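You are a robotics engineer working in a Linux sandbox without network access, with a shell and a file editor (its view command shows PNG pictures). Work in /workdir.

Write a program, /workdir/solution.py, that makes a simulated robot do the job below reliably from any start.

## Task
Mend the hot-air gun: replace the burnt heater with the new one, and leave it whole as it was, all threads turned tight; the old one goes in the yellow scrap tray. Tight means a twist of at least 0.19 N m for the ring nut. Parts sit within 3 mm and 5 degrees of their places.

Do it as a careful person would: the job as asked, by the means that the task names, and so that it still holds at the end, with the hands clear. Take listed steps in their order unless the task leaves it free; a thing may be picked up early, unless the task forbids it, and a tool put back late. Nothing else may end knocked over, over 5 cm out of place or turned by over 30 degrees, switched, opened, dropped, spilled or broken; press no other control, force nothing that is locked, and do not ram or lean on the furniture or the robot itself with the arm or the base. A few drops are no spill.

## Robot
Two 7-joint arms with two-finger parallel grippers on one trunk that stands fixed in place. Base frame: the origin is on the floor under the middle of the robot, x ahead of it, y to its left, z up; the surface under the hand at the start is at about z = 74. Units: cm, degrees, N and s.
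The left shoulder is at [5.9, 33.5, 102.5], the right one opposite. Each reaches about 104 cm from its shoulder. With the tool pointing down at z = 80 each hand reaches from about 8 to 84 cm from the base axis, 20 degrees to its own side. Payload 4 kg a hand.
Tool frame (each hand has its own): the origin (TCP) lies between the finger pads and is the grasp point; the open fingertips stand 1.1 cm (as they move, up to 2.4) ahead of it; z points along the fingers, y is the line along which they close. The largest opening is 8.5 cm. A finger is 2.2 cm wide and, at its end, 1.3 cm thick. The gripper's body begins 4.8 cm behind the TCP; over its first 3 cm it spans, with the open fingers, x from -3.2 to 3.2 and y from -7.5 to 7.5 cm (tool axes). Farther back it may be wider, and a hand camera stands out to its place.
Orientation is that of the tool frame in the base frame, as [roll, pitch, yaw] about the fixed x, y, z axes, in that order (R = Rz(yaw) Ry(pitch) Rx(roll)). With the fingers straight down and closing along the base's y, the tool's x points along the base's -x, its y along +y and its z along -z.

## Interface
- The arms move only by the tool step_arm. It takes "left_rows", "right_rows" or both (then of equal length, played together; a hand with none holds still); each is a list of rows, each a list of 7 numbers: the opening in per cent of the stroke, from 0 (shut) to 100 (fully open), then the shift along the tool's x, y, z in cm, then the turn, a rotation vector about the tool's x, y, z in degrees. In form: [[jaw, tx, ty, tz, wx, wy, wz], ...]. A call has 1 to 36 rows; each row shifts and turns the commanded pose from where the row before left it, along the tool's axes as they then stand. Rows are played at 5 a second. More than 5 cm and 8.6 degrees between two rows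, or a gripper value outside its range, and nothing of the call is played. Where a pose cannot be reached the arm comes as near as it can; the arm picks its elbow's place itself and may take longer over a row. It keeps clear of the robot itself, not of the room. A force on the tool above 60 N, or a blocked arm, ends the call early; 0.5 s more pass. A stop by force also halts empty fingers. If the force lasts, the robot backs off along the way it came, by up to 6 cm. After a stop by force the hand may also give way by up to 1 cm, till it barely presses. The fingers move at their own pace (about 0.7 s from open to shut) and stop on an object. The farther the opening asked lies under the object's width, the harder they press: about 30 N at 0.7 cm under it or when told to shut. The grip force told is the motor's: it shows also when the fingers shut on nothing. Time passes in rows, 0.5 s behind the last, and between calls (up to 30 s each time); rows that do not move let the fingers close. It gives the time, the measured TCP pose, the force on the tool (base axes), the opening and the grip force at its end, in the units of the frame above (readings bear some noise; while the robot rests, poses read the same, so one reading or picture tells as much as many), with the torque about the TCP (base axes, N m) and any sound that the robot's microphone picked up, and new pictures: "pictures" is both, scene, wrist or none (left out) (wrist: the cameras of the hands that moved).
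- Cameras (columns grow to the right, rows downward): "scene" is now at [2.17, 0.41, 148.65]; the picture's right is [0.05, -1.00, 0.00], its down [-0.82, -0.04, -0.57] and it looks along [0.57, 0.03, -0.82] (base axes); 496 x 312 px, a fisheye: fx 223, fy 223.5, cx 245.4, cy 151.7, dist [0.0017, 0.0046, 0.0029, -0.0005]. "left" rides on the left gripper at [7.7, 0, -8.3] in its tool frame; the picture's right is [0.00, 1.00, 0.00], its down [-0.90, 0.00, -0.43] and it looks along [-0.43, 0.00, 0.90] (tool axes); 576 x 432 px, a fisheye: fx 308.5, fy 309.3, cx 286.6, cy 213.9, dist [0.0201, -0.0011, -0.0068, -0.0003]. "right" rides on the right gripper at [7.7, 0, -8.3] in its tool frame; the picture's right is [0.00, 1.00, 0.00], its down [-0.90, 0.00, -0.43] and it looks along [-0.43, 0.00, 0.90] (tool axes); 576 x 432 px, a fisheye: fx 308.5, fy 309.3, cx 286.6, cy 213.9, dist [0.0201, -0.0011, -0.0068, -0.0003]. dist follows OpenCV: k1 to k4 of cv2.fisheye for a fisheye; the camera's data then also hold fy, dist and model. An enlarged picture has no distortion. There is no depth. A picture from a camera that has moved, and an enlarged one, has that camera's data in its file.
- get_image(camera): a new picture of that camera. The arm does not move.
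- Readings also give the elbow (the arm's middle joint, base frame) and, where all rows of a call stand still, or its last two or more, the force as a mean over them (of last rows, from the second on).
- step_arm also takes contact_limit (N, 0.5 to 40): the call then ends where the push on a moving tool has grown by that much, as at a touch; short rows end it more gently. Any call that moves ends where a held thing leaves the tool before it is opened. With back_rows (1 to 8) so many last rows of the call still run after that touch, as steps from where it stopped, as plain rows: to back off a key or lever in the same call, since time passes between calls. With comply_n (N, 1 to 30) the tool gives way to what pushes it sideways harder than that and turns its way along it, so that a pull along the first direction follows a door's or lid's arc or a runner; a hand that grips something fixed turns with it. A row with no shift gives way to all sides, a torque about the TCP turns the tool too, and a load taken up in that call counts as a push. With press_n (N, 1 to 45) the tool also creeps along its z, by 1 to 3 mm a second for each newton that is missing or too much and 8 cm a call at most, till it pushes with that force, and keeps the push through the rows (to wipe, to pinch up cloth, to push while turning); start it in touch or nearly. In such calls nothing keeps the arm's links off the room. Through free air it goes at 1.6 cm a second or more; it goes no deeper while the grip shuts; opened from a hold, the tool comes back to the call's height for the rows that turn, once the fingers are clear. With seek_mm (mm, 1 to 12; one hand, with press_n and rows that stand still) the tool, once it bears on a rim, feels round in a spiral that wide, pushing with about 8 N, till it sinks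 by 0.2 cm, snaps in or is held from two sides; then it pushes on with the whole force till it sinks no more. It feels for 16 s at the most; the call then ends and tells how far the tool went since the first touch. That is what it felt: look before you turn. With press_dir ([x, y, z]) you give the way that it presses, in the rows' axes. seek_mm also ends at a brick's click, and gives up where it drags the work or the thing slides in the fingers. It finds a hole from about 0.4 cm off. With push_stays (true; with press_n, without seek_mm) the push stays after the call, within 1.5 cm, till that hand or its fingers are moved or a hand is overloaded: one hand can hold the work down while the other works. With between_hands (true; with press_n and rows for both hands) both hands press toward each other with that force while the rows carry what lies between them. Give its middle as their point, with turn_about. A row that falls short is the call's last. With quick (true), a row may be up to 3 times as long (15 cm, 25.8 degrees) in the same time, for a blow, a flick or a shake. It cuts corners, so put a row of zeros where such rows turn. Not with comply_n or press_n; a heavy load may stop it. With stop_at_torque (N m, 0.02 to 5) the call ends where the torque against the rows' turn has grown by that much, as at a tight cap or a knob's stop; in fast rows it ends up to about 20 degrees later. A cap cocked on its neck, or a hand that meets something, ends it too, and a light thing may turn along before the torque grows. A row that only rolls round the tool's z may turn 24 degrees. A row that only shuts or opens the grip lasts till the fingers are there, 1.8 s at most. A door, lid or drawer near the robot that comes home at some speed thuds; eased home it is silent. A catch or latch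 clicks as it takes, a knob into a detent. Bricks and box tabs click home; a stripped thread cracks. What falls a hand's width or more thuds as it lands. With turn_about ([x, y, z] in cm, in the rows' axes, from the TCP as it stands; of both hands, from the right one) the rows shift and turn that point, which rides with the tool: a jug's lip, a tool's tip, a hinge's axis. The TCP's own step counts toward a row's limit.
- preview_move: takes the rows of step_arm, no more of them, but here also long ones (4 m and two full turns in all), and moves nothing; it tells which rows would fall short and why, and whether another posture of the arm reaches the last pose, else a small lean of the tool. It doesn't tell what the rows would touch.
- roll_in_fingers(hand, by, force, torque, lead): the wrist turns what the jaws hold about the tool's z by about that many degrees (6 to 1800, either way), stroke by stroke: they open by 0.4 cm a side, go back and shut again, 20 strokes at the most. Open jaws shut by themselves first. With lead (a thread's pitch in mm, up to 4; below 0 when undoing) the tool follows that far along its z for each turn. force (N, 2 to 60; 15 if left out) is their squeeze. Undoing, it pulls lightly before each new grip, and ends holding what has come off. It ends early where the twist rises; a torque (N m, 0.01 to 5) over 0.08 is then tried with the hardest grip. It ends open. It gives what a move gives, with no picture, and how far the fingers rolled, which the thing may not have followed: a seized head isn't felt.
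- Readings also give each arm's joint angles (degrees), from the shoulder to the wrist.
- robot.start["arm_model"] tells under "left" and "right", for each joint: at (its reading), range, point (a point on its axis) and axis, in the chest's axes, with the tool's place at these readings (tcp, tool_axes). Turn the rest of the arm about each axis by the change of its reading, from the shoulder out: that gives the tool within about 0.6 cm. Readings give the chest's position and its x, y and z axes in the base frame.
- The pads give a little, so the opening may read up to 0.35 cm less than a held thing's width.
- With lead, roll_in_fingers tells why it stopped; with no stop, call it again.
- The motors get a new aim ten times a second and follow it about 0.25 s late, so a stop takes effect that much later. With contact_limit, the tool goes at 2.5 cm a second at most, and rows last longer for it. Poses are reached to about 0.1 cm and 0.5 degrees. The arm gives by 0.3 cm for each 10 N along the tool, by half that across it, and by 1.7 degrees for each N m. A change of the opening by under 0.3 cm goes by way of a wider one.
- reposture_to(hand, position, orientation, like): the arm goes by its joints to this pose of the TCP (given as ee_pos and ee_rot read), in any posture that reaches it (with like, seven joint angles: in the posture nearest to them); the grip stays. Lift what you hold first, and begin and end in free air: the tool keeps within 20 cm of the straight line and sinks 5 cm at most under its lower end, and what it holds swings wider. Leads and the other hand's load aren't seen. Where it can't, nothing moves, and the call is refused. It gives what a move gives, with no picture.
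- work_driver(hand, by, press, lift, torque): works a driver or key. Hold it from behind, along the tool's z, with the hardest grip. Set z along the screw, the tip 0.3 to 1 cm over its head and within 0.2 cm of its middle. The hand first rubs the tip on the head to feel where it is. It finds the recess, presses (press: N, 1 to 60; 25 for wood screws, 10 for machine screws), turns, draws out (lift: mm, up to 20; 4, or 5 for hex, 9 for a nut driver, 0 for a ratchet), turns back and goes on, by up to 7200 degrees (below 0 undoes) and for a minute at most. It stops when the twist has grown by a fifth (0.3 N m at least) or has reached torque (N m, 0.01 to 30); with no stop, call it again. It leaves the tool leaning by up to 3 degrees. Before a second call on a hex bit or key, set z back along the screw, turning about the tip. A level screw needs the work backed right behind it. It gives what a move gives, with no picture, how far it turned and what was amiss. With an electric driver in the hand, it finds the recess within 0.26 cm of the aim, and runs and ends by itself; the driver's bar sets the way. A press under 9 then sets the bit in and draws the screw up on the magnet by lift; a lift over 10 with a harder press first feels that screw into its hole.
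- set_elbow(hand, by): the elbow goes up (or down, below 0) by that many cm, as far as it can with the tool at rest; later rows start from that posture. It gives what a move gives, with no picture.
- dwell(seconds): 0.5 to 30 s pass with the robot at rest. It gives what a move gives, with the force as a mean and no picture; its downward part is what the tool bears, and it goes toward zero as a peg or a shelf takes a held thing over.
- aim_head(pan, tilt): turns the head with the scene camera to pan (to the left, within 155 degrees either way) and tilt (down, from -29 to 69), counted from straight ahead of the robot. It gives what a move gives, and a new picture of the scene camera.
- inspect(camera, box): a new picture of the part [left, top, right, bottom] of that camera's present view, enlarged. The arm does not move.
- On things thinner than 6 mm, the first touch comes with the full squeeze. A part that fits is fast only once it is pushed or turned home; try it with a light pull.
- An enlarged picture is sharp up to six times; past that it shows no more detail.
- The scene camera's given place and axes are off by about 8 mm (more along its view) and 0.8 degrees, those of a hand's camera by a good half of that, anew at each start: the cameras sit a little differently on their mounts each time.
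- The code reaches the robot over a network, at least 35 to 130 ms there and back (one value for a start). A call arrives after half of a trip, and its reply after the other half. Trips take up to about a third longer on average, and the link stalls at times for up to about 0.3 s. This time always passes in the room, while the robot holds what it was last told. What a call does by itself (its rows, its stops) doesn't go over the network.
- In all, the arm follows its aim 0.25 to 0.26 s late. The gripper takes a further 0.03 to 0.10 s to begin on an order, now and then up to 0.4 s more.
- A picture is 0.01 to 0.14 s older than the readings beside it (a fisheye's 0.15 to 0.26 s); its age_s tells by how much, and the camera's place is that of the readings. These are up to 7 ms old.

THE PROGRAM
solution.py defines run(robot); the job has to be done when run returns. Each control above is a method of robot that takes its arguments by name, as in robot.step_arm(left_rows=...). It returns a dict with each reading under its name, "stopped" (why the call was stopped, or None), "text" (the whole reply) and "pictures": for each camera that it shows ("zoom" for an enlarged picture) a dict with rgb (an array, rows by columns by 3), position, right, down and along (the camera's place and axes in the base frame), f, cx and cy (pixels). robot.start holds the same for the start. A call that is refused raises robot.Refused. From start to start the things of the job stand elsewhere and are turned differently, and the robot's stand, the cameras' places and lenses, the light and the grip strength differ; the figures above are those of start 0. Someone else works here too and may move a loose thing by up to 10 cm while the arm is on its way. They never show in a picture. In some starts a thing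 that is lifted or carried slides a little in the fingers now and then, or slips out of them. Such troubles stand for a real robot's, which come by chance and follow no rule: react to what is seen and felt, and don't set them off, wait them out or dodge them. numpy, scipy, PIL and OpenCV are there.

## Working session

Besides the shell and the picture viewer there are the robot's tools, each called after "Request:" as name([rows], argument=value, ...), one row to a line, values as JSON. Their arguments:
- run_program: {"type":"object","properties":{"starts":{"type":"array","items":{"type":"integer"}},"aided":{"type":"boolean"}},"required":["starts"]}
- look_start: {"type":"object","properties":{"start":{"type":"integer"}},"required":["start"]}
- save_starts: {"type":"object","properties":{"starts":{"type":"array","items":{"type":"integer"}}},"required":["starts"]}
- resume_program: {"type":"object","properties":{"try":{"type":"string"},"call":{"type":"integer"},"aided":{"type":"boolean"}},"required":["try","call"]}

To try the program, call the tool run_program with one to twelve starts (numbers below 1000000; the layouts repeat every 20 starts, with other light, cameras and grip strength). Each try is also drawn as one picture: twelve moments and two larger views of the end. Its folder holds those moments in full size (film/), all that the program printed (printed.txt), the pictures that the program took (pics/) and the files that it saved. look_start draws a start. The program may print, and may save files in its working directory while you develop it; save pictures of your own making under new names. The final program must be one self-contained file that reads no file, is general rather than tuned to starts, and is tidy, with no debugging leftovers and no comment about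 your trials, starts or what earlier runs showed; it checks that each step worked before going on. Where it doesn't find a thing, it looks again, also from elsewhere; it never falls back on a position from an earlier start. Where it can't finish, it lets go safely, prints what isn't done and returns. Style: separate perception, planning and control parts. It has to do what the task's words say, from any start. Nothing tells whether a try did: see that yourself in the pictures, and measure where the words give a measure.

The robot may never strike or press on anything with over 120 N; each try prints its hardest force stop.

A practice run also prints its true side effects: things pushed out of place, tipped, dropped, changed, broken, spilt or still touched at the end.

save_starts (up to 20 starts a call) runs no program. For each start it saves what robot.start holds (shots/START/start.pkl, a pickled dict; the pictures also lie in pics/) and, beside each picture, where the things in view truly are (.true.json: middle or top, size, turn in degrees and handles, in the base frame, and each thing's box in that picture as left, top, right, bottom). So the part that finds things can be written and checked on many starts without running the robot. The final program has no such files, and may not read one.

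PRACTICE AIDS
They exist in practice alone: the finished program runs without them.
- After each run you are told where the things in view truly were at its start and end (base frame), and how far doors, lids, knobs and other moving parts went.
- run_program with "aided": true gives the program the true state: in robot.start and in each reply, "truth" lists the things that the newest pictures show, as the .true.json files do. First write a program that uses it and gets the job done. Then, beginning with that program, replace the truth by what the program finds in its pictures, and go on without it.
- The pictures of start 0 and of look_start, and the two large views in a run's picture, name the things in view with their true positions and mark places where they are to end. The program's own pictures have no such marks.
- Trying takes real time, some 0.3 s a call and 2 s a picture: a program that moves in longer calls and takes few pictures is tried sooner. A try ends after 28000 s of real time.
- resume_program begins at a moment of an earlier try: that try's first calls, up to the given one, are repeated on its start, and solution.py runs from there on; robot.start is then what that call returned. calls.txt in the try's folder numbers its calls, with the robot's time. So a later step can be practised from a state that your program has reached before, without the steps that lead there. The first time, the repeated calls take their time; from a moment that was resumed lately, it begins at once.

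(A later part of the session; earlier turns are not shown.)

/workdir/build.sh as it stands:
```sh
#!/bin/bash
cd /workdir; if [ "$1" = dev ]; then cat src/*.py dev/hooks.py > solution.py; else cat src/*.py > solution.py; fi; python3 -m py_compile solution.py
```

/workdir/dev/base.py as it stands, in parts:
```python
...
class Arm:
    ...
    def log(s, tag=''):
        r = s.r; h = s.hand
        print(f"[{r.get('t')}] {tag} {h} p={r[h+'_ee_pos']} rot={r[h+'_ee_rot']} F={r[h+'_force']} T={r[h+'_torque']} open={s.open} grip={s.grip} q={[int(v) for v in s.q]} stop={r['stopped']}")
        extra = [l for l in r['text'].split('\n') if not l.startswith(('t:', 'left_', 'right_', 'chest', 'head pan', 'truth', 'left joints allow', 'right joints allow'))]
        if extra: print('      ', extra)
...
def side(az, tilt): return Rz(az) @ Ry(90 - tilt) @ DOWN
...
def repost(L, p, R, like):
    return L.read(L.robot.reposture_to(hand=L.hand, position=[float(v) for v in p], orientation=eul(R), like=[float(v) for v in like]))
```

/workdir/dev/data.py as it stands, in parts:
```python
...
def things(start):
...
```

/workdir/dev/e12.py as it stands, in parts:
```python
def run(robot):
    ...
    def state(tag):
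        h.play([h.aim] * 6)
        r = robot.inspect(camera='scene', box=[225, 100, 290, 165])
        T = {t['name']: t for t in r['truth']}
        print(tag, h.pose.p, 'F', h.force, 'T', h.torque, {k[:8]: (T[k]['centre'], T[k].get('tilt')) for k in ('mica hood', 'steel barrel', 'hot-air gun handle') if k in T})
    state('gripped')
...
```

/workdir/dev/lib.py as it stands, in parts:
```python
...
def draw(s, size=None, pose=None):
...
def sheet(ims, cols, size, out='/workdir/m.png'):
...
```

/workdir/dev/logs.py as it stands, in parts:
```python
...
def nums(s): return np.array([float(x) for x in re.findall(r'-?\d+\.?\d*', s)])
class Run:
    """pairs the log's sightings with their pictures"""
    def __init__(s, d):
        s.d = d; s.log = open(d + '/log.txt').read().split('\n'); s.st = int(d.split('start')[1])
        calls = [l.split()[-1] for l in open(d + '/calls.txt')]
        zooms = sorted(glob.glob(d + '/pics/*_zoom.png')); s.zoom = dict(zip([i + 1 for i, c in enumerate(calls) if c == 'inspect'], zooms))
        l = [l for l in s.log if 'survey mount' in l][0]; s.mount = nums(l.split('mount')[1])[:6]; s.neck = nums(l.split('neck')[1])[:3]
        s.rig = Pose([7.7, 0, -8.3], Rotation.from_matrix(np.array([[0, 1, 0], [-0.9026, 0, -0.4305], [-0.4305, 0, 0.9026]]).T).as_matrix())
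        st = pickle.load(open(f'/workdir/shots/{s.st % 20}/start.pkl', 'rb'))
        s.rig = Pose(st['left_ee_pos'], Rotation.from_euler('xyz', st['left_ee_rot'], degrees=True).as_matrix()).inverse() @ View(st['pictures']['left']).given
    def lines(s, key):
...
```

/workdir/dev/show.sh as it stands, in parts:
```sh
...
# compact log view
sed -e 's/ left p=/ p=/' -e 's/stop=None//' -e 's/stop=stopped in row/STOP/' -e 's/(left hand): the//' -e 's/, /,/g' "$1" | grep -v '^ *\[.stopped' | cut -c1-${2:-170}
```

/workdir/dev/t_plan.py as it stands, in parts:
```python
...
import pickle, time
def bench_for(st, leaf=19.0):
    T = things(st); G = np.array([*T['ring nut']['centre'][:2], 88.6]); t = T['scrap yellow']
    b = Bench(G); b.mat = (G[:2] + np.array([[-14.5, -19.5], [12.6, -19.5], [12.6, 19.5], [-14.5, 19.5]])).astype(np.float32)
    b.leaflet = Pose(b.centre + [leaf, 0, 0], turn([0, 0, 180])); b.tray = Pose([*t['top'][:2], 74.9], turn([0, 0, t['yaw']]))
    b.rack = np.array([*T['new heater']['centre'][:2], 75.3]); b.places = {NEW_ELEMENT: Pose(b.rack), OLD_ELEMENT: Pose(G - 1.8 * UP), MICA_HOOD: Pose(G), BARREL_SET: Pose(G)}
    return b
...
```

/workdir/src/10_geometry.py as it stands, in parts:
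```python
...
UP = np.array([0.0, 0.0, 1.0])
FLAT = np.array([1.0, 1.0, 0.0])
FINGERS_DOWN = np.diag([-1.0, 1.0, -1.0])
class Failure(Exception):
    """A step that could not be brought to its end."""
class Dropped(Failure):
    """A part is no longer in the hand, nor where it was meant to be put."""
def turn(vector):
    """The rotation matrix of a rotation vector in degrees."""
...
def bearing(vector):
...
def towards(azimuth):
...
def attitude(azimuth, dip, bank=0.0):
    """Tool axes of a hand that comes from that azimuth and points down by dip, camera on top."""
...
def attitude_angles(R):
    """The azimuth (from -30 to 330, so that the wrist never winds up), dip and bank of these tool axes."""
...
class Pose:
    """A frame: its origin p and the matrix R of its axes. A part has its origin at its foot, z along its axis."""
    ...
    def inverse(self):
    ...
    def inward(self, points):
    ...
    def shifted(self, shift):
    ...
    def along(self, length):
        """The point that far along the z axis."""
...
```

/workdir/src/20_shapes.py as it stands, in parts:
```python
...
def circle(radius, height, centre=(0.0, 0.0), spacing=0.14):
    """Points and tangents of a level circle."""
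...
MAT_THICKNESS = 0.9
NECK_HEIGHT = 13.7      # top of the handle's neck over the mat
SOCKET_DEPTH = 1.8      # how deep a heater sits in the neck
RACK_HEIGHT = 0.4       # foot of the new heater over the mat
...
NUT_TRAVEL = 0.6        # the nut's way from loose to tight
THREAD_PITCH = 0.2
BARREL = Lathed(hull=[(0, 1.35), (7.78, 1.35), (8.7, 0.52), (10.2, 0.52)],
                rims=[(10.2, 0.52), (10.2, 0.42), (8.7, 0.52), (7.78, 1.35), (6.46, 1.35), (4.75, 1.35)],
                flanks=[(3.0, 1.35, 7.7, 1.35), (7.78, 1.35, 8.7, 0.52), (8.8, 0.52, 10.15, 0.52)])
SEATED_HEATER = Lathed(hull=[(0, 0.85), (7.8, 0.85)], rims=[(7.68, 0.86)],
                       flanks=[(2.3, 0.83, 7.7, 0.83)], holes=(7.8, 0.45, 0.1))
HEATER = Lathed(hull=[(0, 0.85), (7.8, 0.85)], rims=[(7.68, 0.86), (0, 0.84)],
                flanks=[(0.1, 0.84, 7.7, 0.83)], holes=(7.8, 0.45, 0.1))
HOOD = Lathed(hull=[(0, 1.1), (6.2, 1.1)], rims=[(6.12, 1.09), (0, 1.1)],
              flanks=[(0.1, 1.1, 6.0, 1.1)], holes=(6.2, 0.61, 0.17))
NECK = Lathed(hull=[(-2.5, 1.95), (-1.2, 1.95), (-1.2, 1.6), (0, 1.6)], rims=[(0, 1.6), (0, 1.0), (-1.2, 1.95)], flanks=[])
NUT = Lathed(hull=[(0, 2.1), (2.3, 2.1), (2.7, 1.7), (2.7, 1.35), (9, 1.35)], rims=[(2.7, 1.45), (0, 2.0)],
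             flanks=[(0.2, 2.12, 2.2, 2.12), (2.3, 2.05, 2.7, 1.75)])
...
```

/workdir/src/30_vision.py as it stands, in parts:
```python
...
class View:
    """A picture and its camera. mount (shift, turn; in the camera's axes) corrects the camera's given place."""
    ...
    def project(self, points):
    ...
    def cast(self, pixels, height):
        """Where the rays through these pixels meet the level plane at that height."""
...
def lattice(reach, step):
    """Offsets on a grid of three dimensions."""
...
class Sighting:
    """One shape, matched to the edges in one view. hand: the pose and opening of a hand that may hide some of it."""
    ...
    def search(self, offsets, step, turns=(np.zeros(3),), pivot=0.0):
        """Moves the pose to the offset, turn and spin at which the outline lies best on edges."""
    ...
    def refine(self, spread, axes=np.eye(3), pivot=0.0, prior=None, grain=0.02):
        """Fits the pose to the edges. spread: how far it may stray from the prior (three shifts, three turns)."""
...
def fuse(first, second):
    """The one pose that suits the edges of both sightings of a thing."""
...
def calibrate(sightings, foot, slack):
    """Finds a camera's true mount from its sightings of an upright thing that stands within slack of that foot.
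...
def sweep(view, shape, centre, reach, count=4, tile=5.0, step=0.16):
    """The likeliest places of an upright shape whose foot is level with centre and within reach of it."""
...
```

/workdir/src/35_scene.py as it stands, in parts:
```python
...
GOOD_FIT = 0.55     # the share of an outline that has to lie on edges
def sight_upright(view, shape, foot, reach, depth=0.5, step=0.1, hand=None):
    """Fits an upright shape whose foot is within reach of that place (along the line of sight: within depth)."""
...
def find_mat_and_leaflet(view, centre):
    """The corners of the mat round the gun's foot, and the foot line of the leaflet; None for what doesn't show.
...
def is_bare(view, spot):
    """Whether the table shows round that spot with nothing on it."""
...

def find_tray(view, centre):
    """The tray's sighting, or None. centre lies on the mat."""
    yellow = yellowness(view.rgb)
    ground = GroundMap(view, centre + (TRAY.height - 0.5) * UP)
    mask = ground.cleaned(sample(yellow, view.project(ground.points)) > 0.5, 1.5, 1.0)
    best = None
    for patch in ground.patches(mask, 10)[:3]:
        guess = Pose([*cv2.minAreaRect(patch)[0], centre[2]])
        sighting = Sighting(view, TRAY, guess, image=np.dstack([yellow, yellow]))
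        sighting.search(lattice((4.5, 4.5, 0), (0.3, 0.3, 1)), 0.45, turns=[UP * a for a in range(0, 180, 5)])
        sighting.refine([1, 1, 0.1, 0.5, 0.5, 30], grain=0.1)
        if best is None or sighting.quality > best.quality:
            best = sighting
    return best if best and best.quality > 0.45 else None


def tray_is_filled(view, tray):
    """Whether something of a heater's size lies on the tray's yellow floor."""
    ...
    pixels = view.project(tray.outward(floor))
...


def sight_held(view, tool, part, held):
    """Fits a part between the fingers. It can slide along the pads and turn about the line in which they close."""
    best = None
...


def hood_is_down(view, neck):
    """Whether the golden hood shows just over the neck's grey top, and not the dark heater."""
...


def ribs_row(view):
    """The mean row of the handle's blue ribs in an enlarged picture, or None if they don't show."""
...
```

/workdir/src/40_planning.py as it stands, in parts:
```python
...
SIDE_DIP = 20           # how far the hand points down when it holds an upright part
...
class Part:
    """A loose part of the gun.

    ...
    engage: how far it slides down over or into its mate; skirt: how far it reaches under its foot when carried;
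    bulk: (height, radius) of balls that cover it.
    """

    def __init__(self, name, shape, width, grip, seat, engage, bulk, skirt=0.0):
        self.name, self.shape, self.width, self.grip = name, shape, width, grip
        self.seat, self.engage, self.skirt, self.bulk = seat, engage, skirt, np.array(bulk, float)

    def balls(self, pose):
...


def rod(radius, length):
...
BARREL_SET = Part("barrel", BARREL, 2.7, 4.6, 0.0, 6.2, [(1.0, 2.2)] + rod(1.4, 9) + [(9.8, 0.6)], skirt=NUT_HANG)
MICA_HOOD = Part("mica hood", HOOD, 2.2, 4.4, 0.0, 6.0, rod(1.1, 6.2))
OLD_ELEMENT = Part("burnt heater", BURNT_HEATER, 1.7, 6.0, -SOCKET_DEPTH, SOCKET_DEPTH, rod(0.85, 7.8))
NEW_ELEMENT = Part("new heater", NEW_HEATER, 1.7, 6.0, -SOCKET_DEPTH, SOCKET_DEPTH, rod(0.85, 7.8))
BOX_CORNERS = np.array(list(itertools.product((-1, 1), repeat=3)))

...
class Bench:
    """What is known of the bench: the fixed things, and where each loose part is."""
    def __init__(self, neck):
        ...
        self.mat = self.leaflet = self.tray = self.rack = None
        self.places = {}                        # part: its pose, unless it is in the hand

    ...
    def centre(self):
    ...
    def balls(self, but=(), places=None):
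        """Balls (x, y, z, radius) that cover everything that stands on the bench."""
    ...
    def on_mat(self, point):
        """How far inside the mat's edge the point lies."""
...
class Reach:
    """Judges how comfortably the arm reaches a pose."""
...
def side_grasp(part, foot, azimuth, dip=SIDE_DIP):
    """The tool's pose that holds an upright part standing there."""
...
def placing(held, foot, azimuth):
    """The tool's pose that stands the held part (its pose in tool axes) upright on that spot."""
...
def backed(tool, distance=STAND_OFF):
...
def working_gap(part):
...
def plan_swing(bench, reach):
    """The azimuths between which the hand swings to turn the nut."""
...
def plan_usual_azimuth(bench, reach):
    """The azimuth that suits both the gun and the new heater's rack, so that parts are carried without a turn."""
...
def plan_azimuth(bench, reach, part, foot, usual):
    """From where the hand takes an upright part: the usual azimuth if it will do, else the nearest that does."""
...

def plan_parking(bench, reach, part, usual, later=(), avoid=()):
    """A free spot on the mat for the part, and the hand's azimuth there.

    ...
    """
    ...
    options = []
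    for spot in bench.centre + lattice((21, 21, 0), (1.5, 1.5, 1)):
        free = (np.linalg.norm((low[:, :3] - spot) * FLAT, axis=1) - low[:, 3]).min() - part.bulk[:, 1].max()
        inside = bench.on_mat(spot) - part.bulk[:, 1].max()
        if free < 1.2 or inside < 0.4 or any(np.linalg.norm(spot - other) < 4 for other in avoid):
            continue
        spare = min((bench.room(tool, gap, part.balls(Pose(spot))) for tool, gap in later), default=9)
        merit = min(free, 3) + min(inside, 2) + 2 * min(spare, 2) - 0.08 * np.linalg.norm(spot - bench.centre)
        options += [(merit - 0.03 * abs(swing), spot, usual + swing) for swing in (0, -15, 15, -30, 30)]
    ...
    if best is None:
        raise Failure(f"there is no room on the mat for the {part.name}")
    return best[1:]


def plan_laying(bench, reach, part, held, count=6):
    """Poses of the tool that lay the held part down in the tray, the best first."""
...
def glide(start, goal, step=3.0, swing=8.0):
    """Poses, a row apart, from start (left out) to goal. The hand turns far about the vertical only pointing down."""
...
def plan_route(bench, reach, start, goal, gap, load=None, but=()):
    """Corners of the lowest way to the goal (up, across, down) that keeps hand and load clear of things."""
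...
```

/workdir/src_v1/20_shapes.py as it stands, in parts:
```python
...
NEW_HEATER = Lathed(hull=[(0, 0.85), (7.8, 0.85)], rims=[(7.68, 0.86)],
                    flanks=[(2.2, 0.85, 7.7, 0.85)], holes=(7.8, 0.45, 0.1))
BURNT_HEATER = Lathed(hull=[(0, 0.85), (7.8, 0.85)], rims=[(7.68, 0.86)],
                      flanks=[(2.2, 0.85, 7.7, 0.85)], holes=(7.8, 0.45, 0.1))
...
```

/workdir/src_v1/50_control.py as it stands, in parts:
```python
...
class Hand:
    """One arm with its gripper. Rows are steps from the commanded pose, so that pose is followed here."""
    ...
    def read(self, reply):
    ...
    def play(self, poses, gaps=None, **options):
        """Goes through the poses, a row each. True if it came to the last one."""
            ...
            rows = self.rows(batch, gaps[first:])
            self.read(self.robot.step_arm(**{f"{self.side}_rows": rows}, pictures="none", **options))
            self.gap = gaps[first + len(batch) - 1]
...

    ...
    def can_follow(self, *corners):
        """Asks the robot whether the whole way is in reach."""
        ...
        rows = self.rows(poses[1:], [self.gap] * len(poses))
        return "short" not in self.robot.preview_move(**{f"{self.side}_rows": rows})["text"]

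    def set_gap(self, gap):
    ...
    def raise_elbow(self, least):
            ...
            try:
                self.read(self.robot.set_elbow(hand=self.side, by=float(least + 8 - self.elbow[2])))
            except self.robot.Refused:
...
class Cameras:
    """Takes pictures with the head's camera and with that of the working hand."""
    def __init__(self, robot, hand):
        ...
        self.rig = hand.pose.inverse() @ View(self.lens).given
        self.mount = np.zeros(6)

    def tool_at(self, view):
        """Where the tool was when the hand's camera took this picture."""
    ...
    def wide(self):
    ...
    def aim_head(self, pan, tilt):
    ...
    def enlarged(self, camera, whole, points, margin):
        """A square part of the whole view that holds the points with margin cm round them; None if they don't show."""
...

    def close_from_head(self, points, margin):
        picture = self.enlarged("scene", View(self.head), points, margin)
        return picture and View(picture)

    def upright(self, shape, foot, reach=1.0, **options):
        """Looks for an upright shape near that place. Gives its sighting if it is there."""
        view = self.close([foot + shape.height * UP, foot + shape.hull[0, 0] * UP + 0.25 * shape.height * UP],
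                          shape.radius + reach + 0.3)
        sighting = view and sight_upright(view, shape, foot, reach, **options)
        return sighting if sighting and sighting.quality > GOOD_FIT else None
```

```bash
cd /workdir && python3 - <<'E'
def sub(p, a, b, n=1):
    s = open(p).read()
    assert s.count(a) >= 1, (p, a)
    open(p, 'w').write(s.replace(a, b) if n == 0 else s.replace(a, b, n))
p = 'src/40_planning.py'
sub(p, '''    bulk: (height, radius) of balls that cover it.
    """

    def __init__(self, name, shape, width, grip, seat, engage, bulk, skirt=0.0):
        self.name, self.shape, self.width, self.grip = name, shape, width, grip
''', '''    bulk: (height, radius) of balls that cover it; standing: what shows of it in its place, if not all.
    """

    def __init__(self, name, shape, width, grip, seat, engage, bulk, skirt=0.0, standing=None):
        self.name, self.shape, self.standing, self.width, self.grip = name, shape, standing or shape, width, grip
''')
sub(p, '''OLD_ELEMENT = Part("burnt heater", BURNT_HEATER, 1.7, 6.0, -SOCKET_DEPTH, SOCKET_DEPTH, rod(0.85, 7.8))
NEW_ELEMENT = Part("new heater", NEW_HEATER, 1.7, 6.0, -SOCKET_DEPTH, SOCKET_DEPTH, rod(0.85, 7.8))
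''', '''OLD_ELEMENT, NEW_ELEMENT = (Part(name, HEATER, 1.7, 6.0, -SOCKET_DEPTH, SOCKET_DEPTH, rod(0.85, 7.8), standing=SEATED_HEATER)
                            for name in ("burnt heater", "new heater"))
''')
sub(p, '''        self.places = {}                        # part''', '''        self.spots = []                         # where a part could stand, on the mat or on bare table
        self.places = {}                        # part''')
sub(p, '''    """A free spot on the mat for the part,''', '''    """A free spot for the part,''')
sub(p, '''    for spot in bench.centre + lattice((21, 21, 0), (1.5, 1.5, 1)):
''', '''    for spot in bench.spots:
''')
sub(p, '''        inside = bench.on_mat(spot) - part.bulk[:, 1].max()
        if free < 1.2 or inside < 0.4 or''', '''        level = abs(bench.on_mat(spot)) - part.bulk[:, 1].max()
        if free < 1.2 or level < 0.4 or''')
sub(p, 'min(inside, 2) + 2 * min(spare', 'min(level, 2) + 2 * min(spare')
sub(p, 'there is no room on the mat for the', 'there is no room for the')
sub(p, '''def plan_parking(''', '''def plan_spots(bench, views):
    """Spots on the mat, and those beside it on the working hand's side at which a view shows bare table."""
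    spots = []
    for spot in bench.centre + lattice((13.5, 28.5, 0), (1.5, 1.5, 1)):
        inside, table = bench.on_mat(spot), spot - MAT_THICKNESS * UP
        if inside > 0:
            spots.append(spot)
        elif spot[1] > bench.mat[:, 1].max() + 1 and any(is_bare(view, table) for view in views):
            spots.append(table)
    return spots


def plan_parking(''')

p = 'src/50_control.py'
sub(p, '''        self.mount = np.zeros(6)
''', '''        self.mount, self.head_mount = np.zeros(6), np.zeros(6)
''')
s = open(p).read()
i = s.index('    def close_from_head')
s = s[:i] + '''    def close_from_head(self, points, margin):
        picture = self.enlarged("scene", View(self.head, self.head_mount), points, margin)
        return picture and View(picture, self.head_mount)

    def upright(self, shape, foot, reach=1.0, **options):
        """Looks for an upright shape near that place. Gives its sighting if it is there."""
        view = self.close([foot + shape.height * UP, foot + shape.hull[0, 0] * UP], shape.radius + reach + 0.3)
        sighting = view and sight_upright(view, shape, foot, reach, **options)
        return sighting if sighting and sighting.quality > GOOD_FIT else None

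    def with_head(self, sighting):
        """The sighting's pose, made exact along the hand camera's line of sight by the head's view from the side."""
        pose, shape = sighting.pose, sighting.shape
        view = self.close_from_head([pose.along(shape.middle)], 7)
        if view is None:
            return pose
        second = Sighting(view, shape, pose, hand=(self.hand.pose, self.hand.opening))
        second.search(lattice((0.5, 0.5, 0), (0.07, 0.07, 1)) @ view.eye.R.T, 0.07)
        prior, spread, axes, pivot = sighting.bounds
        second.refine(np.r_[0.3, 0.3, 0.3, spread[3:]], axes, pivot)
        return fuse(sighting, second) if second.quality > 0.45 else pose
'''
open(p, 'w').write(s)
E
cat > src/60_job.py <<'E'


# ======================================================================================
# Control: the job
# ======================================================================================
NUT_WIDTH, NUT_GRIP, NUT_GAP = 4.3, 3.5, 5.7
TIGHT_TORQUE = 0.42     # N m; safely over the 0.19 that is asked, far under what the fingers can pass on
SURVEY = [((-5, 4, 19), 15, 95), ((-3, 8, 19), 90, 85), ((-1, 7, 19), 160, 75),
          ((-3, 12, 17), 95, 75), ((-2, 14, 11.5), 88, 45), ((0, 10, 6.5), 85, 20)]


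class Job:
    def __init__(self, robot):
        self.robot = robot
        self.hand, self.idle = Hand(robot, "left"), Hand(robot, "right")
        self.cameras, self.reach = Cameras(robot, self.hand), Reach(robot.start, "left")
        self.bench = None
        self.part = self.held = None    # what the hand holds, and its pose in tool axes
        self.azimuths = {}              # part: from where it was set down

    # ---------------------------------------------------------------- looking round
    def find_gun(self):
        """The barrel's sighting in the head's camera."""
        level = 75.0
        for pan, tilt in ((0, 55), (-25, 52), (25, 52), (0, 40), (0, 67)):
            self.cameras.aim_head(pan, tilt)
            whole = View(self.cameras.head)
            middle = whole.cast(whole.centre, level + NECK_HEIGHT)
            view = self.cameras.close_from_head([middle], 29)
            for foot in sweep(view, BARREL, middle, 30, count=3):
                close = self.cameras.close_from_head([foot + BARREL.middle * UP], 8)
                sighting = close and sight_upright(close, BARREL, foot, 0.8, depth=2.4)
                if sighting and sighting.quality > GOOD_FIT:
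                    return sighting
        raise Failure("the gun is nowhere to be seen")

    def survey(self):
        """Looks at the bench from all round, which also tells how the cameras really sit."""
        hand, cameras = self.hand, self.cameras
        self.idle.move(Pose([32, -28, 123], FINGERS_DOWN))
        from_head = self.find_gun()
        neck = from_head.pose.p
        sightings, overviews = [], []
        for index, (offset, azimuth, dip) in enumerate(SURVEY):
            hand.move(Pose(neck + offset, attitude(azimuth, dip)))
            if index == 3:
                continue
            if index in (0, 2):
                overviews.append(cameras.wide().picture)
            sighting = cameras.upright(BARREL, neck, 1.8 if sightings else 3.2, depth=2.4, step=0.12)
            if sighting:
                sightings.append(sighting)
                neck = np.mean([s.pose.p for s in sightings], 0)
        if len(sightings) < 3:
            raise Failure("the hand's camera doesn't see the gun clearly")
        cameras.mount, neck = calibrate(sightings, neck, 10)
        cameras.head_mount, _ = calibrate([from_head], neck, 0.001)
        bench = self.bench = Bench(neck)
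        bench.places = {part: Pose(neck + part.seat * UP) for part in (BARREL_SET, MICA_HOOD, OLD_ELEMENT)}
        self.nut_home = self.nut_height()
        overviews = [View(picture, cameras.mount) for picture in overviews]
        for view in overviews:
            mat, leaflet = find_mat_and_leaflet(view, bench.centre)
            bench.mat = mat if bench.mat is None else bench.mat
            bench.leaflet = bench.leaflet or leaflet
        if bench.mat is None:
            raise Failure("the mat doesn't show")
        bench.spots = plan_spots(bench, overviews)
        self.find_tray(overviews)
        self.find_standing(NEW_ELEMENT, bench.centre + RACK_HEIGHT * UP, overviews[0])
        bench.rack = bench.places[NEW_ELEMENT].p
        self.usual = plan_usual_azimuth(bench, self.reach)
        self.swing = plan_swing(bench, self.reach)

    def overviews(self):
        """Wide pictures of the bench from high up, one viewpoint after the other."""
        for offset, azimuth, dip in (((-2, 9, 20), 88, 75), ((-5, 4, 20), 15, 95), ((-1, 7, 20), 160, 75)):
            self.travel(Pose(self.bench.neck + offset, attitude(azimuth, dip)))
            yield self.cameras.wide()

    def find_tray(self, views=()):
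        def best_of(views):
            sightings = [find_tray(view, self.bench.centre) for view in views]
            return max((s for s in sightings if s), key=lambda s: s.quality, default=None)

        best = best_of(views)
        later = self.overviews()
        while not best or best.quality < 0.6:
            view = next(later, None)
            if view is None:
                raise Failure("the scrap tray is nowhere to be seen")
            best = best_of([view])
        self.bench.tray = Pose(best.pose.p, turn([0, 0, bearing(best.pose.R[:, 0])]))

    def find_standing(self, part, centre, first_view=None):
        """Searches the bench for the part, standing with its foot about level with centre."""
        for view in itertools.chain([first_view] if first_view else [], self.overviews()):
            for foot in sweep(view, part.standing, centre, 30, count=3):
                sighting = self.cameras.upright(part.standing, foot, 0.8, depth=1.2)
                if sighting and sighting.quality > 0.7:
                    self.bench.places[part] = Pose(sighting.pose.p)
                    return
        raise Failure(f"the {part.name} is nowhere to be seen")

    def settle(self, sighting):
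        """The sighting's pose; over the gun, where parts have to meet, the head's camera has a say."""
        near = np.linalg.norm((sighting.pose.p - self.bench.neck) * FLAT) < 4
        return self.cameras.with_head(sighting) if near else sighting.pose

    def locate(self, shape, foot, reach, **options):
        """The foot of the upright shape near that place, or None if it isn't there."""
        sighting = self.cameras.upright(shape, foot, reach, **options)
        return sighting and self.settle(sighting)

    def nut_height(self):
        """Height of the nut's lower edge over the neck's top."""
        neck = self.bench.neck
        view = self.cameras.close([neck + 1.5 * UP, neck - UP], 3.5)
        sighting = Sighting(view, NUT, Pose(neck - 0.8 * UP))
        sighting.search(lattice((0.15, 0.15, 1.0), (0.05, 0.05, 0.05)), 0.05)
        sighting.refine([0.1, 0.1, 1, 0.3, 0.3, 1], prior=Pose(neck))
        return sighting.pose.p[2] - neck[2]

    def feel_hold(self):
        """Makes sure that the fingers still have the part between them."""
        if self.part and self.hand.reply["stopped"]:
            self.hand.set_gap(self.hand.gap)
        if self.part and abs(self.hand.opening - self.part.width) > 0.5:
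            part, self.part = self.part, None
            raise Dropped(f"the {part.name} has left the hand")

    def check_hold(self):
        """Looks how the part sits in the fingers now."""
        part, pose = self.part, self.hand.pose @ self.held
        view = self.cameras.close([pose.along(part.shape.height), pose.p], part.shape.radius + 1.2)
        tool = self.cameras.tool_at(view)
        sighting = sight_held(view, tool, part, self.held)
        if sighting.quality > 0.45:
            self.held = tool.inverse() @ self.settle(sighting)

    # ---------------------------------------------------------------- moving
    def move(self, *corners, **options):
        arrived = self.hand.move(*corners, **options)
        self.feel_hold()
        return arrived

    def route(self, goal, gap=None):
        load = self.part and self.part.balls(self.held)
        gap = self.part.width if self.part else max(self.hand.gap, gap or 0)
        return plan_route(self.bench, self.reach, self.hand.aim, goal, gap, load)

    def travel(self, goal, gap=None):
        if not self.move(*self.route(goal, gap), gap=gap):
            raise Failure("the arm was stopped on its way")
        self.hand.raise_elbow(self.bench.level + 22)

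    def lower(self, goal, force=3.0):
        """Goes down to the goal and a little farther, till it touches. Gives how far over the goal that was."""
        self.move(goal.shifted(-0.6 * UP), step=0.4, contact_limit=force)
        return self.hand.pose.p[2] - goal.p[2]

    def lift(self, height):
        self.move(self.hand.aim.shifted(height * UP), step=1.0)
        self.check_hold()

    def let_go(self, gap):
        part, self.part = self.part, None
        self.bench.places[part] = Pose((self.hand.pose @ self.held).p)
        self.hand.set_gap(gap)

    def let_stand(self):
        """Lets go of the upright part and draws the hand back. Gives the foot at which the part is seen then."""
        part = self.part
        self.let_go(working_gap(part))
        self.move(backed(self.hand.aim), step=1.5)
        seen = self.locate(part.standing, self.bench.places[part].p, 1.5, depth=1.2)
        if not seen:
            raise Dropped(f"the {part.name} doesn't stand where it was put")
        self.bench.places[part] = Pose(seen.p)
        return seen.p

    # ---------------------------------------------------------------- handling parts
    def take(self, part, shallow=0.0):
        """Grips an upright part from the side."""
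        hand, bench = self.hand, self.bench
        for _ in range(5):
            foot = bench.places[part].p
            azimuth = plan_azimuth(bench, self.reach, part, foot, self.azimuths.get(part, self.usual))
            self.travel(backed(side_grasp(part, foot, azimuth)), working_gap(part))
            seen = self.locate(part.standing, foot, 1.5)
            if not seen:
                self.find_standing(part, bench.centre * FLAT + foot[2] * UP)
                continue
            bench.places[part] = Pose(seen.p)
            if np.linalg.norm(seen.p - foot) > 0.8:
                continue
            grasp = backed(side_grasp(part, seen.p, azimuth), shallow)
            if self.move(grasp, step=0.5, contact_limit=4):
                hand.set_gap(part.width - 0.8)
                if abs(hand.opening - part.width) < 0.4:
                    self.part, self.held = part, hand.pose.inverse() @ bench.places.pop(part)
                    self.held.p[1] = 0
                    return
            hand.set_gap(working_gap(part))
            self.move(backed(grasp))
        raise Failure(f"the {part.name} could not be gripped")

    def park(self):
        """Stands the held part on a free spot."""
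        part, tried = self.part, []
        for _ in range(4):
            spot, azimuth = plan_parking(self.bench, self.reach, part, self.usual, self.keep_free, tried)
            hover = (part.skirt + 1.8) * UP
            self.travel(placing(self.held, spot + hover, azimuth))
            self.check_hold()
            goal = placing(self.held, spot, azimuth)
            self.move(goal.shifted(hover))
            if self.lower(goal) < 0.45:
                self.azimuths[part] = azimuth
                self.let_stand()
                return
            tried.append(spot)
            self.lift(3)
        raise Failure(f"the {part.name} could not be set down")

    def fit(self):
        """Slides the held part down into or over what is on top of the gun. True if it sits there then."""
        part, hand, bench = self.part, self.hand, self.bench
        home = self.mate * FLAT + (bench.neck[2] + part.seat) * UP
        hover = (part.engage + part.skirt + 1.0) * UP
        self.travel(placing(self.held, home + hover, self.usual))
        for attempt in range(10):
            self.check_hold()
            trial = 0.0 if attempt < 2 else 0.12 + 0.1 * (attempt > 5)
            goal = placing(self.held, home + trial * towards(90 * attempt + 45 * (attempt > 5)), self.usual)
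            self.move(goal.shifted(hover), step=0.5)
            left = self.lower(goal)
            if 0.25 < left < part.engage - 0.7:
                left = self.lower(Pose(hand.aim.p * FLAT + goal.p[2] * UP, hand.aim.R), force=6.0)
            if left < 0.25:
                foot = self.let_stand()
                if abs(foot[2] - home[2]) > 0.3:
                    return False
                self.mate = foot
                return True
            self.move(Pose(hand.aim.p * FLAT + (goal.p + hover)[2] * UP, hand.aim.R), step=1.0)
        raise Failure(f"the {part.name} doesn't go into its place")

    def discard(self):
        """Lays the held part down in the scrap tray."""
        part, hand, bench = self.part, self.hand, self.bench
        for _ in range(5):
            goals = plan_laying(bench, self.reach, part, self.held)
            goal = next((g for g in goals if hand.can_follow(*self.route(g.shifted(12 * UP)), g)), None)
            if goal is None:
                raise Failure("the hand can't get into the scrap tray")
            self.travel(goal.shifted(12 * UP))
            tray, held = bench.tray, self.held
            self.check_hold()
            self.find_tray([self.cameras.wide()])
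            skew = (bearing(bench.tray.R[:, 0]) - bearing(tray.R[:, 0]) + 90) % 180 - 90
            slid = np.linalg.norm(self.held.along(part.shape.middle) - held.along(part.shape.middle))
            if np.linalg.norm((bench.tray.p - tray.p) * FLAT) > 0.6 or abs(skew) > 5 or slid > 0.5:
                continue
            goal = goal.shifted((bench.tray.p - tray.p) * FLAT)
            self.move(goal.shifted(3.5 * UP), step=1.5, contact_limit=5)
            if self.lower(goal.shifted(-0.6 * UP), force=2.0) < 1.2:
                self.let_go(part.width + 0.9)
                del bench.places[part]
                self.move(hand.aim.shifted(14 * UP), step=1.5)
                if not tray_is_filled(self.cameras.wide(), bench.tray):
                    raise Dropped(f"the {part.name} isn't in the tray")
                return
            self.move(goal.shifted(12 * UP))
        raise Failure(f"the {part.name} could not be laid in the tray")

    # ---------------------------------------------------------------- the ring nut
    def at_nut(self, azimuth):
        return Pose(self.bench.neck + 0.65 * UP, attitude(azimuth, SIDE_DIP))

    def go_to_nut(self):
        self.travel(backed(self.at_nut(self.usual), 8), NUT_GAP)
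        if not self.move(self.at_nut(self.usual), step=0.5, contact_limit=5):
            raise Failure("something is in the way at the nut")

    def regrip_nut(self, azimuth):
        """Opens, swings to the azimuth and grips the nut."""
        hand = self.hand
        poses = [hand.aim] + glide(hand.aim, self.at_nut(azimuth), swing=8.5)
        hand.play(poses + poses[-1:], [NUT_GAP] * len(poses) + [NUT_GRIP])
        if abs(hand.opening - NUT_WIDTH) > 0.5:
            raise Failure("the nut is not between the fingers")

    def leave_nut(self):
        self.hand.set_gap(NUT_GAP)
        self.move(self.at_nut(self.usual))
        self.move(backed(self.hand.aim, 8), step=1.5)

    def undo_nut(self, angle):
        low, high = self.swing
        self.go_to_nut()
        for _ in range(int(np.ceil(angle / (high - low)))):
            self.regrip_nut(low)
            self.hand.play(glide(self.hand.aim, self.at_nut(high), swing=8.5))
        self.leave_nut()

    def do_up_nut(self):
        """Turns the nut on till it holds against the twist that counts as tight."""
        hand, (low, high) = self.hand, self.swing
        self.go_to_nut()
        for _ in range(int(2 * 360 * NUT_TRAVEL / THREAD_PITCH / (high - low))):
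            self.regrip_nut(high)
            if hand.play(glide(hand.aim, self.at_nut(low), swing=8.5), stop_at_torque=0.2):
                continue
            for azimuth in np.arange(attitude_angles(hand.aim.R)[0], low, -2.5)[1:]:
                hand.play([self.at_nut(azimuth)])
                if hand.torque[2] > TIGHT_TORQUE:
                    self.leave_nut()
                    return
                if hand.torque[2] < 0.08:
                    break
        raise Failure("the nut doesn't come tight")

    # ---------------------------------------------------------------- the steps
    def free_barrel(self):
        """Undoes the nut till the barrel lifts and the handle stays. Ends with the barrel in the hand."""
        angle = 360 * NUT_TRAVEL / THREAD_PITCH + 90
        ribs = self.bench.neck - 4.5 * UP
        for _ in range(5):
            self.undo_nut(angle)
            self.take(BARREL_SET)
            start, before = self.hand.aim, self.cameras.close_from_head([ribs], 5)
            self.move(start.shifted(1.2 * UP), step=0.4)
            after = self.cameras.close_from_head([ribs], 5)
            rows = [ribs_row(view) for view in (before, after)]
            pixels = before.project(np.array([ribs, ribs + 1.2 * UP]))[:, 1]
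            if None in rows or rows[0] - rows[1] < 0.5 * (pixels[0] - pixels[1]):
                return
            self.lower(start)
            self.let_stand()
            angle = 200
        raise Failure("the nut doesn't come free")

    def draw_barrel_off(self):
        """Lifts the barrel off the mica hood. If the hood jams in it and comes along, it goes back and lifts anew."""
        start = self.hand.aim
        top = start.shifted((BARREL_SET.engage + BARREL_SET.skirt) * UP)
        for attempt in range(6):
            aside = 0.1 * (attempt > 1) * towards(90 * attempt)
            self.move(top.shifted(aside), step=1.0)
            if hood_is_down(self.cameras.close_from_head([self.bench.neck], 5), self.bench.neck):
                return self.lift(0.6)
            self.lower(start.shifted(aside))
        raise Failure("the mica hood comes along with the barrel")

    def remove_barrel(self):
        bench = self.bench
        grasp = side_grasp(NEW_ELEMENT, bench.rack, self.usual)
        held = backed(side_grasp(OLD_ELEMENT, np.zeros(3), self.usual), 0.8).inverse()
        self.keep_free = [(pose, working_gap(NEW_ELEMENT)) for pose in (grasp, backed(grasp))]
        self.keep_free += [(pose, 2.6) for pose in plan_laying(bench, self.reach, OLD_ELEMENT, held, 1)]
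        self.free_barrel()
        self.draw_barrel_off()
        self.park()

    def remove_hood(self):
        self.take(MICA_HOOD)
        self.lift(MICA_HOOD.engage + 1.2)
        self.park()

    def remove_heater(self):
        self.take(OLD_ELEMENT, shallow=0.8)
        self.lift(SOCKET_DEPTH + 1.5)
        self.discard()
        self.travel(backed(side_grasp(NEW_ELEMENT, self.bench.neck - SOCKET_DEPTH * UP, self.usual)))
        seen = self.locate(NECK, self.bench.neck, 0.6)
        self.mate = seen.p if seen else self.bench.neck

    def install(self, part):
        for attempt in range(3):
            self.take(part)
            self.lift(part.engage + part.skirt + 1.0 if attempt else 3)
            if self.fit():
                return
        raise Failure(f"the {part.name} doesn't sit in its place")

    def tighten(self):
        self.bench.neck = self.mate * FLAT + self.bench.neck[2] * UP
        for _ in range(3):
            self.do_up_nut()
            self.travel(Pose(self.bench.neck + SURVEY[-1][0], attitude(*SURVEY[-1][1:])))
            if self.nut_height() < self.nut_home + 0.25:
                return
            self.undo_nut(360)
        raise Failure("the nut binds before it is home")

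    def withdraw(self):
        """Sets down what the hand still holds, and takes the hand clear of the bench."""
        if self.part:
            try:
                self.park()
            except Failure:
                pass
        if self.part:
            self.hand.move(self.hand.aim.shifted(-30 * UP), step=0.5, contact_limit=3)
            self.let_go(working_gap(self.part))
        if self.bench:
            self.hand.set_gap(max(self.hand.gap, NUT_GAP) if self.hand.gap == NUT_GRIP else self.hand.gap)
            self.move(backed(self.hand.aim, 5), step=1.5)
            self.travel(Pose(self.bench.neck + (-3, 18, 22), attitude(85, 50)))

    def steps(self):
        return [("look over the bench", self.survey),
                ("take off the ring nut and the barrel", self.remove_barrel),
                ("take off the mica hood", self.remove_hood),
                ("put the burnt heater in the scrap tray", self.remove_heater),
                ("fit the new heater", lambda: self.install(NEW_ELEMENT)),
                ("put the mica hood back", lambda: self.install(MICA_HOOD)),
                ("put the barrel back", lambda: self.install(BARREL_SET)),
                ("turn the ring nut tight", self.tighten)]


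def run(robot):
    job = Job(robot)
    steps = job.steps()
    try:
        while steps:
            steps[0][1]()
            del steps[0]
        print("The gun is mended.")
    except (Failure, robot.Refused) as failure:
        print(f"Stopped: {failure}. Not done: {'; '.join(name for name, _ in steps)}.")
    try:
        job.withdraw()
    except (Failure, robot.Refused) as failure:
        print(f"The hand isn't clear of the bench: {failure}.")
E
cat > dev/hooks.py <<'E'


# ---- development hooks
np.set_printoptions(precision=2, suppress=True, linewidth=200)
_TRUTH = {}
_LAST = {}
def _name(shape, pose):
    if shape in (HEATER, SEATED_HEATER):
        c = pose.along(3.9); d = lambda n: np.linalg.norm(c - _TRUTH[n]['centre']) if n in _TRUTH else 99
        return min(('new heater', 'burnt heater'), key=d), 3.9
    return {id(BARREL): ('steel barrel', 3.85), id(HOOD): ('mica hood', 3.1), id(NECK): ('hot-air gun handle', -6.6)}.get(id(shape), ('?', 0))
class _Spy:
    def __init__(s, robot): s.r = robot; s.start = robot.start; s.Refused = robot.Refused; s.n = 0; s.t = 0
    def __getattr__(s, name):
        def call(**kw):
            r = getattr(s.r, name)(**kw); s.n += 1; s.t = r.get('t', s.t); s.last = r
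            if r.get('truth'):
                _TRUTH.clear(); _TRUTH.update({t['name']: t for t in r['truth']})
                for k, t in _TRUTH.items():
                    p = np.array(t.get('centre', t.get('top', [0, 0, 0])))
                    held = _J and _J.part and _J.part.name.split()[-1] in k + (' barrel' if k in ('ring nut', 'air nozzle') else '')
                    if k in _LAST and np.linalg.norm(p - _LAST[k]) > 0.9 and not held and k not in ('ring nut', 'air nozzle'): _log('   *moved', k, _LAST[k], '->', p, t.get('tilt'))
                    _LAST[k] = p
                    if held: del _LAST[k]
            extra = [l for l in r['text'].split('\n') if not l.startswith(('t:', 'left_', 'right_', 'chest', 'head pan', 'truth', 'left joints allow', 'right joints allow')) and l.strip()]
            if extra and name in ('step_arm', 'preview_move', 'set_elbow', 'dwell', 'reposture_to'):
                e = ' '.join(extra).replace('(left hand): ', '').replace('; the commanded pose is now the measured one', '').replace('the force on the tool changed by as much as', 'contact').replace('stopped in ', '').replace(" was asked; the commanded pose now lies on the row's line, as far along as the tool got", '')
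                if 'every row' not in e: _log(f'   !{name} {e[:230]}', r.get('left_ee_pos', ''), r.get('left_force', ''), r.get('left_opening', ''))
            return r
        return call
def _log(*a): print(f'[{_S.n} {_S.t:.0f}]', *a)
def _err(shape, pose):
    name, h = _name(shape, pose); t = _TRUTH.get(name)
    return f"{name} err {pose.along(h) - t['centre']} tilt {pose.lean:.1f}/{t.get('tilt')}" if t and 'centre' in t else f'{name} at {pose.p} lean {pose.lean:.1f}'
def _wrap(cls, name, after):
    f = getattr(cls, name)
    def g(self, *a, **k):
        r = f(self, *a, **k); after(self, r, *a, **k); return r
    setattr(cls, name, g)
def _spy(name, after):
    f = globals()[name]
    def g(*a, **k):
        r = f(*a, **k); after(r, *a, **k); return r
    globals()[name] = g
_spy('sight_upright', lambda s, view, shape, foot, *a, **k: _log('  see', _err(shape, s.pose), f'q {s.quality:.2f} off {s.pose.p - foot}'))
_spy('sight_held', lambda s, view, tool, part, held: _log('  held', _err(part.shape, s.pose), f'q {s.quality:.2f} grip {(tool.inverse() @ s.pose).along(part.grip)} slid {(tool.inverse() @ s.pose).p - held.p}'))
_spy('fuse', lambda p, a, b: _log('    fused', _err(a.shape, p), f'q2 {b.quality:.2f} by {p.p - a.pose.p}'))
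for _n in ('ribs_row', 'hood_is_down', 'tray_is_filled'): _spy(_n, lambda r, *a, _n=_n: _log('  ', _n, r))
_spy('find_tray', lambda s, *a: _log('  tray', s and (s.pose.p, round(bearing(s.pose.R[:, 0])), round(s.quality, 2)), _TRUTH.get('scrap yellow', {}).get('top')))
def _state(self, n, r): _log(n, r if r is not None else '', self.hand.pose.p, attitude_angles(self.hand.pose.R).round(), 'q', np.round(self.hand.reply['left_joint angles']), 'elbow', self.hand.elbow.round())
for _n in ('take', 'park', 'fit', 'discard', 'undo_nut', 'do_up_nut', 'pick_up'):
    if hasattr(Job, _n): _wrap(Job, _n, lambda self, r, *a, _n=_n, **k: _state(self, _n, r))
for _n in ('lower', 'nut_height'): _wrap(Job, _n, lambda self, r, *a, _n=_n, **k: _log(_n, round(r, 2)))
_wrap(Job, 'leave_nut', lambda self, r: None)
_ln = Job.leave_nut
def _leave(self): _log('twist', self.hand.torque[2]); _ln(self)
Job.leave_nut = _leave
_wrap(Job, 'survey', lambda self, r: _log('survey mount', self.cameras.mount, 'neck', self.bench.neck, 'head', self.cameras.head_mount, 'leaflet', self.bench.leaflet and (self.bench.leaflet.inward(self.bench.centre)[0].round(1), round(bearing(self.bench.leaflet.R[:, 0]))), 'usual', self.usual, 'swing', self.swing, 'spots', len(self.bench.spots), sum(s[2] < self.bench.level - 0.5 for s in self.bench.spots)))
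_J = None
_wrap(Job, '__init__', lambda self, r, *a: globals().update(_J=self))
_wd = Job.withdraw
def _withdraw(self):
    _wd(self)
    if 'Stopped' in _BUF.getvalue():
        _S.get_image(camera='scene'); _log('end', {k: (t.get('centre'), t.get('tilt')) for k, t in _TRUTH.items()})
        for v in self.overviews(): pass
Job.withdraw = _withdraw
_run = run
def run(robot):
    global _S, _BUF
    import io, contextlib, traceback, sys
    _S = _Spy(robot); _BUF = buf = io.StringIO()
    with contextlib.redirect_stdout(buf):
        try: _run(_S)
        except Exception: print(traceback.format_exc())
    open('log.txt', 'w').write(buf.getvalue())
    print('\n'.join(l[:160] for l in buf.getvalue().strip().split('\n') if not l.startswith('['))[-300:])
E
./build.sh dev && sed -i 's/def bench_for(st, leaf=19.0):/def bench_for(st, leaf=15.6):/' dev/t_plan.py && python3 - <<'E'
s=open('/workdir/dev/t_plan.py').read()
s=s.replace("    return b\n","    _ib = globals()['is_bare']; import lib; lib.is_bare = lambda v, p: True; b.spots = lib.plan_spots(b, [0]); lib.is_bare = _ib\n    return b\n",1)
open('/workdir/dev/t_plan.py','w').write(s)
E
cd dev && python3 t_plan.py
```

```text
[  5.92  33.53 102.48] 42.078571743822295 31.43882154279959 30.95000807754337
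0 [53.3 -2.5] (62, 106) 88 [ 1.5 10.5] 88 [ 2.8  47.31] | [ 4.5 16.5] 88 [ 2.46 48.1 ] lay (array([142., 100.,   0.]), 49) 1.3 2.1
1 [48.3 -2.5] (62, 98) 85 [ 1.5 10.5] 85 [ 2.91 39.96] | [ 4.5 16.5] 85 [ 2.6 48. ] lay (array([ 90., 100.,   0.]), 29) 0.7 1.8
2 [53.3 -7.5] (62, 108) 88 [ 1.5 10.5] 88 [ 2.8  47.09] | [ 4.5 16.5] 88 [ 2.46 50.18] lay (array([  4., 100.,   0.]), 46) 1.2 2.8
3 [53.3  2.5] (62, 106) 88 [ 1.5 10.5] 88 [ 2.8  48.63] | [ 4.5 16.5] 88 [ 2.46 45.22] lay (array([ 90., 100.,   0.]), 32) 0.8 1.7
4 [63.3 -2.5] (62, 112) 88 [ 1.5 10.5] 88 [ 2.8 38.1] | [ 4.5 16.5] 88 [ 2.46 28.76] lay (array([270., 100.,   0.]), 33) 0.6 1.5
5 [53.3 -7.5] (62, 108) 88 [ 1.5 10.5] 88 [ 2.15 47.09] | [ 4.5 16.5] 88 [ 2.46 50.18] lay (array([261., 100.,   0.]), 27) 1.7 2.8
6 [58.3  2.5] (62, 112) 88 [ 1.5 10.5] 88 [ 2.8 45.3] | [ 4.5 16.5] 88 [ 2.46 36.24] lay (array([ 22., 100.,   0.]), 32) 0.9 3.2
7 [48.3  2.5] (62, 98) 88 [ 1.5 10.5] 88 [ 2.8  38.23] | [ 4.5 16.5] 88 [ 2.46 47.44] lay (array([104.,  90.,   0.]), 38) 2.8 3.1
8 [53.3 -7.5] (62, 108) 88 [ 1.5 10.5] 88 [ 2.8  47.09] | [ 4.5 16.5] 88 [ 2.46 50.18] lay (array([ 80., 100.,   0.]), 45) 0.8 2.2
9 [53.3 -2.5] (62, 106) 88 [ 1.5 12. ] 88 [ 1.97 47.59] | [ 7.5 16.5] 88 [ 1.86 43.  ] lay (array([276.,  90.,   0.]), 32) 1.3 3.5
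10 [53.3  2.5] (62, 106) 88 [ 1.5 10.5] 88 [ 2.8  48.63] | [ 4.5 16.5] 88 [ 2.46 45.22] lay (array([ 90., 100.,   0.]), 32) 0.7 1.6
11 [53.3  2.5] (62, 106) 88 [ 1.5 10.5] 88 [ 2.8  48.63] | [ 4.5 16.5] 88 [ 2.46 45.22] lay (array([ 90., 100.,   0.]), 32) 0.8 2.3
12 [48.3  2.5] (62, 98) 88 [ 1.5 10.5] 88 [ 2.8  38.23] | [ 4.5 16.5] 88 [ 2.46 47.44] lay (array([ 97., 100.,   0.]), 26) 1.7 2.5
13 [58.3  2.5] (62, 112) 88 [ 1.5 10.5] 88 [ 2.8 45.3] | [ 4.5 16.5] 88 [ 2.46 36.24] lay (array([129.,  90.,   0.]), 54) 1.1 2.2
14 [53.3 -7.5] (62, 108) 88 [ 1.5 10.5] 88 [ 2.8  47.09] | [ 4.5 16.5] 88 [ 2.46 50.18] lay (array([280., 100.,   0.]), 30) 1.6 3.2
15 [48.3  2.5] (62, 98) 88 [ 1.5 10.5] 88 [ 2.8  38.23] | [ 4.5 16.5] 88 [ 2.46 47.44] lay (array([ 90., 100.,   0.]), 38) 1.2 2.1
16 [53.3 -7.5] (62, 108) 88 [ 1.5 10.5] 88 [ 2.8  47.09] | [ 4.5 16.5] 88 [ 2.46 50.18] lay (array([113.,  90.,   0.]), 43) 1.6 3.1
17 [58.3  2.5] (62, 112) 88 [ 1.5 10.5] 88 [ 2.8 45.3] | [ 4.5 16.5] 88 [ 2.46 36.24] lay (array([-14., 100.,   0.]), 29) 1.1 2.6
18 [48.3 -2.5] (62, 98) 85 [ 1.5 24. ] 85 [ 2.02 46.26] | [-7.5 24. ] 85 [ 1.79 29.42] lay (array([182., 100.,   0.]), 47) 1.6 7.8
19 [58.3  2.5] (62, 112) 88 [ 1.5 24. ] 88 [ 2.02 35.43] | [-7.5 24. ] 88 [ 1.79 45.97] lay (array([172., 100.,   0.]), 28) 1.7 7.1
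```

```bash
cd /workdir && cat > dev/t_two.py <<'E'
from logs import *
import time, types
ims = []
for d in ('0', '4', '5', '18'):
    r = Run('/workdir/runs/015_start' + d); T = things(r.st); G = np.array([*T['ring nut']['centre'][:2], 88.6])
    first = sight_upright(View(load(r.zoom[4])), BARREL, G, 3.0, depth=2.4)
    hm, _ = calibrate([first], r.neck, 0.001)
    n = r.lines('ribs')[0][0]; k = [k for k, _ in r.lines('see steel') if k < n][-1]
    s = sight_upright(r.view(k), BARREL, r.neck, 1.5)
    c = Cameras.__new__(Cameras); v = View(load(r.zoom[n - 2]), hm); c.close_from_head = lambda *a: v
    grasp = nums(r.lines('] take ')[0][1].split('take')[1])
    c.hand = types.SimpleNamespace(pose=Pose(grasp[:3], attitude(*grasp[3:6])), opening=2.62)
    t0 = time.time(); p = c.with_head(s)
    print(d, 'head mount', hm, 'neck', r.neck - G, 'hand', s.pose.p - G, 'fused', p.p - G, p.lean, time.time() - t0)
    ims.append(draw(Sighting(v, BARREL, p, hand=(c.hand.pose, 2.62)), pose=p))
    wides = sorted(glob.glob(r.d + '/pics/*_left.png'))[1:]
    b = Bench(r.neck); vs = [View(load(f), r.mount) for f in wides]; b.mat, _ = find_mat_and_leaflet(vs[0], b.centre)
    t0 = time.time(); sp = np.array(plan_spots(b, vs[:2])); print('  spots', len(sp), (sp[:, 2] < b.level - 0.5).sum(), time.time() - t0)
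    im = vs[1].rgb[..., ::-1].copy()
    for q in vs[1].project(sp): cv2.circle(im, (int(q[0]), int(q[1])), 1, (0, 0, 255), -1)
    ims.append(im)
    tray = find_tray(vs[1], b.centre).pose
    print('  filled', [tray_is_filled(v, tray) for v in vs])
    if d == '18':
        print('  hood', [hood_is_down(View(load(f), hm), r.neck) for f in sorted(glob.glob('/workdir/runs/016_start18/pics/*zoom.png'))])
sheet(ims, 4, 450)
E
cd dev; python3 t_two.py
```

```text
0 head mount [-0.5   0.12 -1.01 -0.77 -0.58 -0.64] neck [-0.08  0.04  0.07] hand [-0.06 -0.04  0.04] fused [-0.05  0.02  0.01] 0.30357493869010665 0.35728907585144043
  spots 526 76 1.2082850933074951
  filled [np.False_, np.False_, np.False_, np.True_]
4 head mount [ 0.01 -0.43 -0.76  0.24 -0.59  0.41] neck [ 0.   -0.06  0.04] hand [-0.01 -0.17  0.06] fused [-0.01 -0.15  0.07] 0.3804597372401137 0.31234192848205566
  spots 526 76 0.9998195171356201
  filled [np.False_, np.False_, np.False_, np.True_]
5 head mount [ 0.19 -0.05  0.41 -0.56  0.12  0.21] neck [0.02 0.08 0.06] hand [-0.    0.05  0.05] fused [-0.01  0.07  0.06] 0.3013741939831076 0.32002925872802734
  spots 526 76 1.1022777557373047
  filled [np.True_, np.False_, np.False_, np.True_]
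18 head mount [ 0.09 -0.81  1.29  1.12  0.1  -0.23] neck [0.06 0.03 0.01] hand [ 0.08 -0.1   0.08] fused [ 0.1  -0.04  0.09] 0.4576523552356264 0.36496543884277344
  spots 544 76 1.0138554573059082
  filled [np.False_, np.False_]
  hood [np.False_, np.False_, np.True_, np.True_, np.True_, np.True_, np.True_, np.True_, np.True_, np.True_, np.True_, np.True_, np.True_, np.True_]
```

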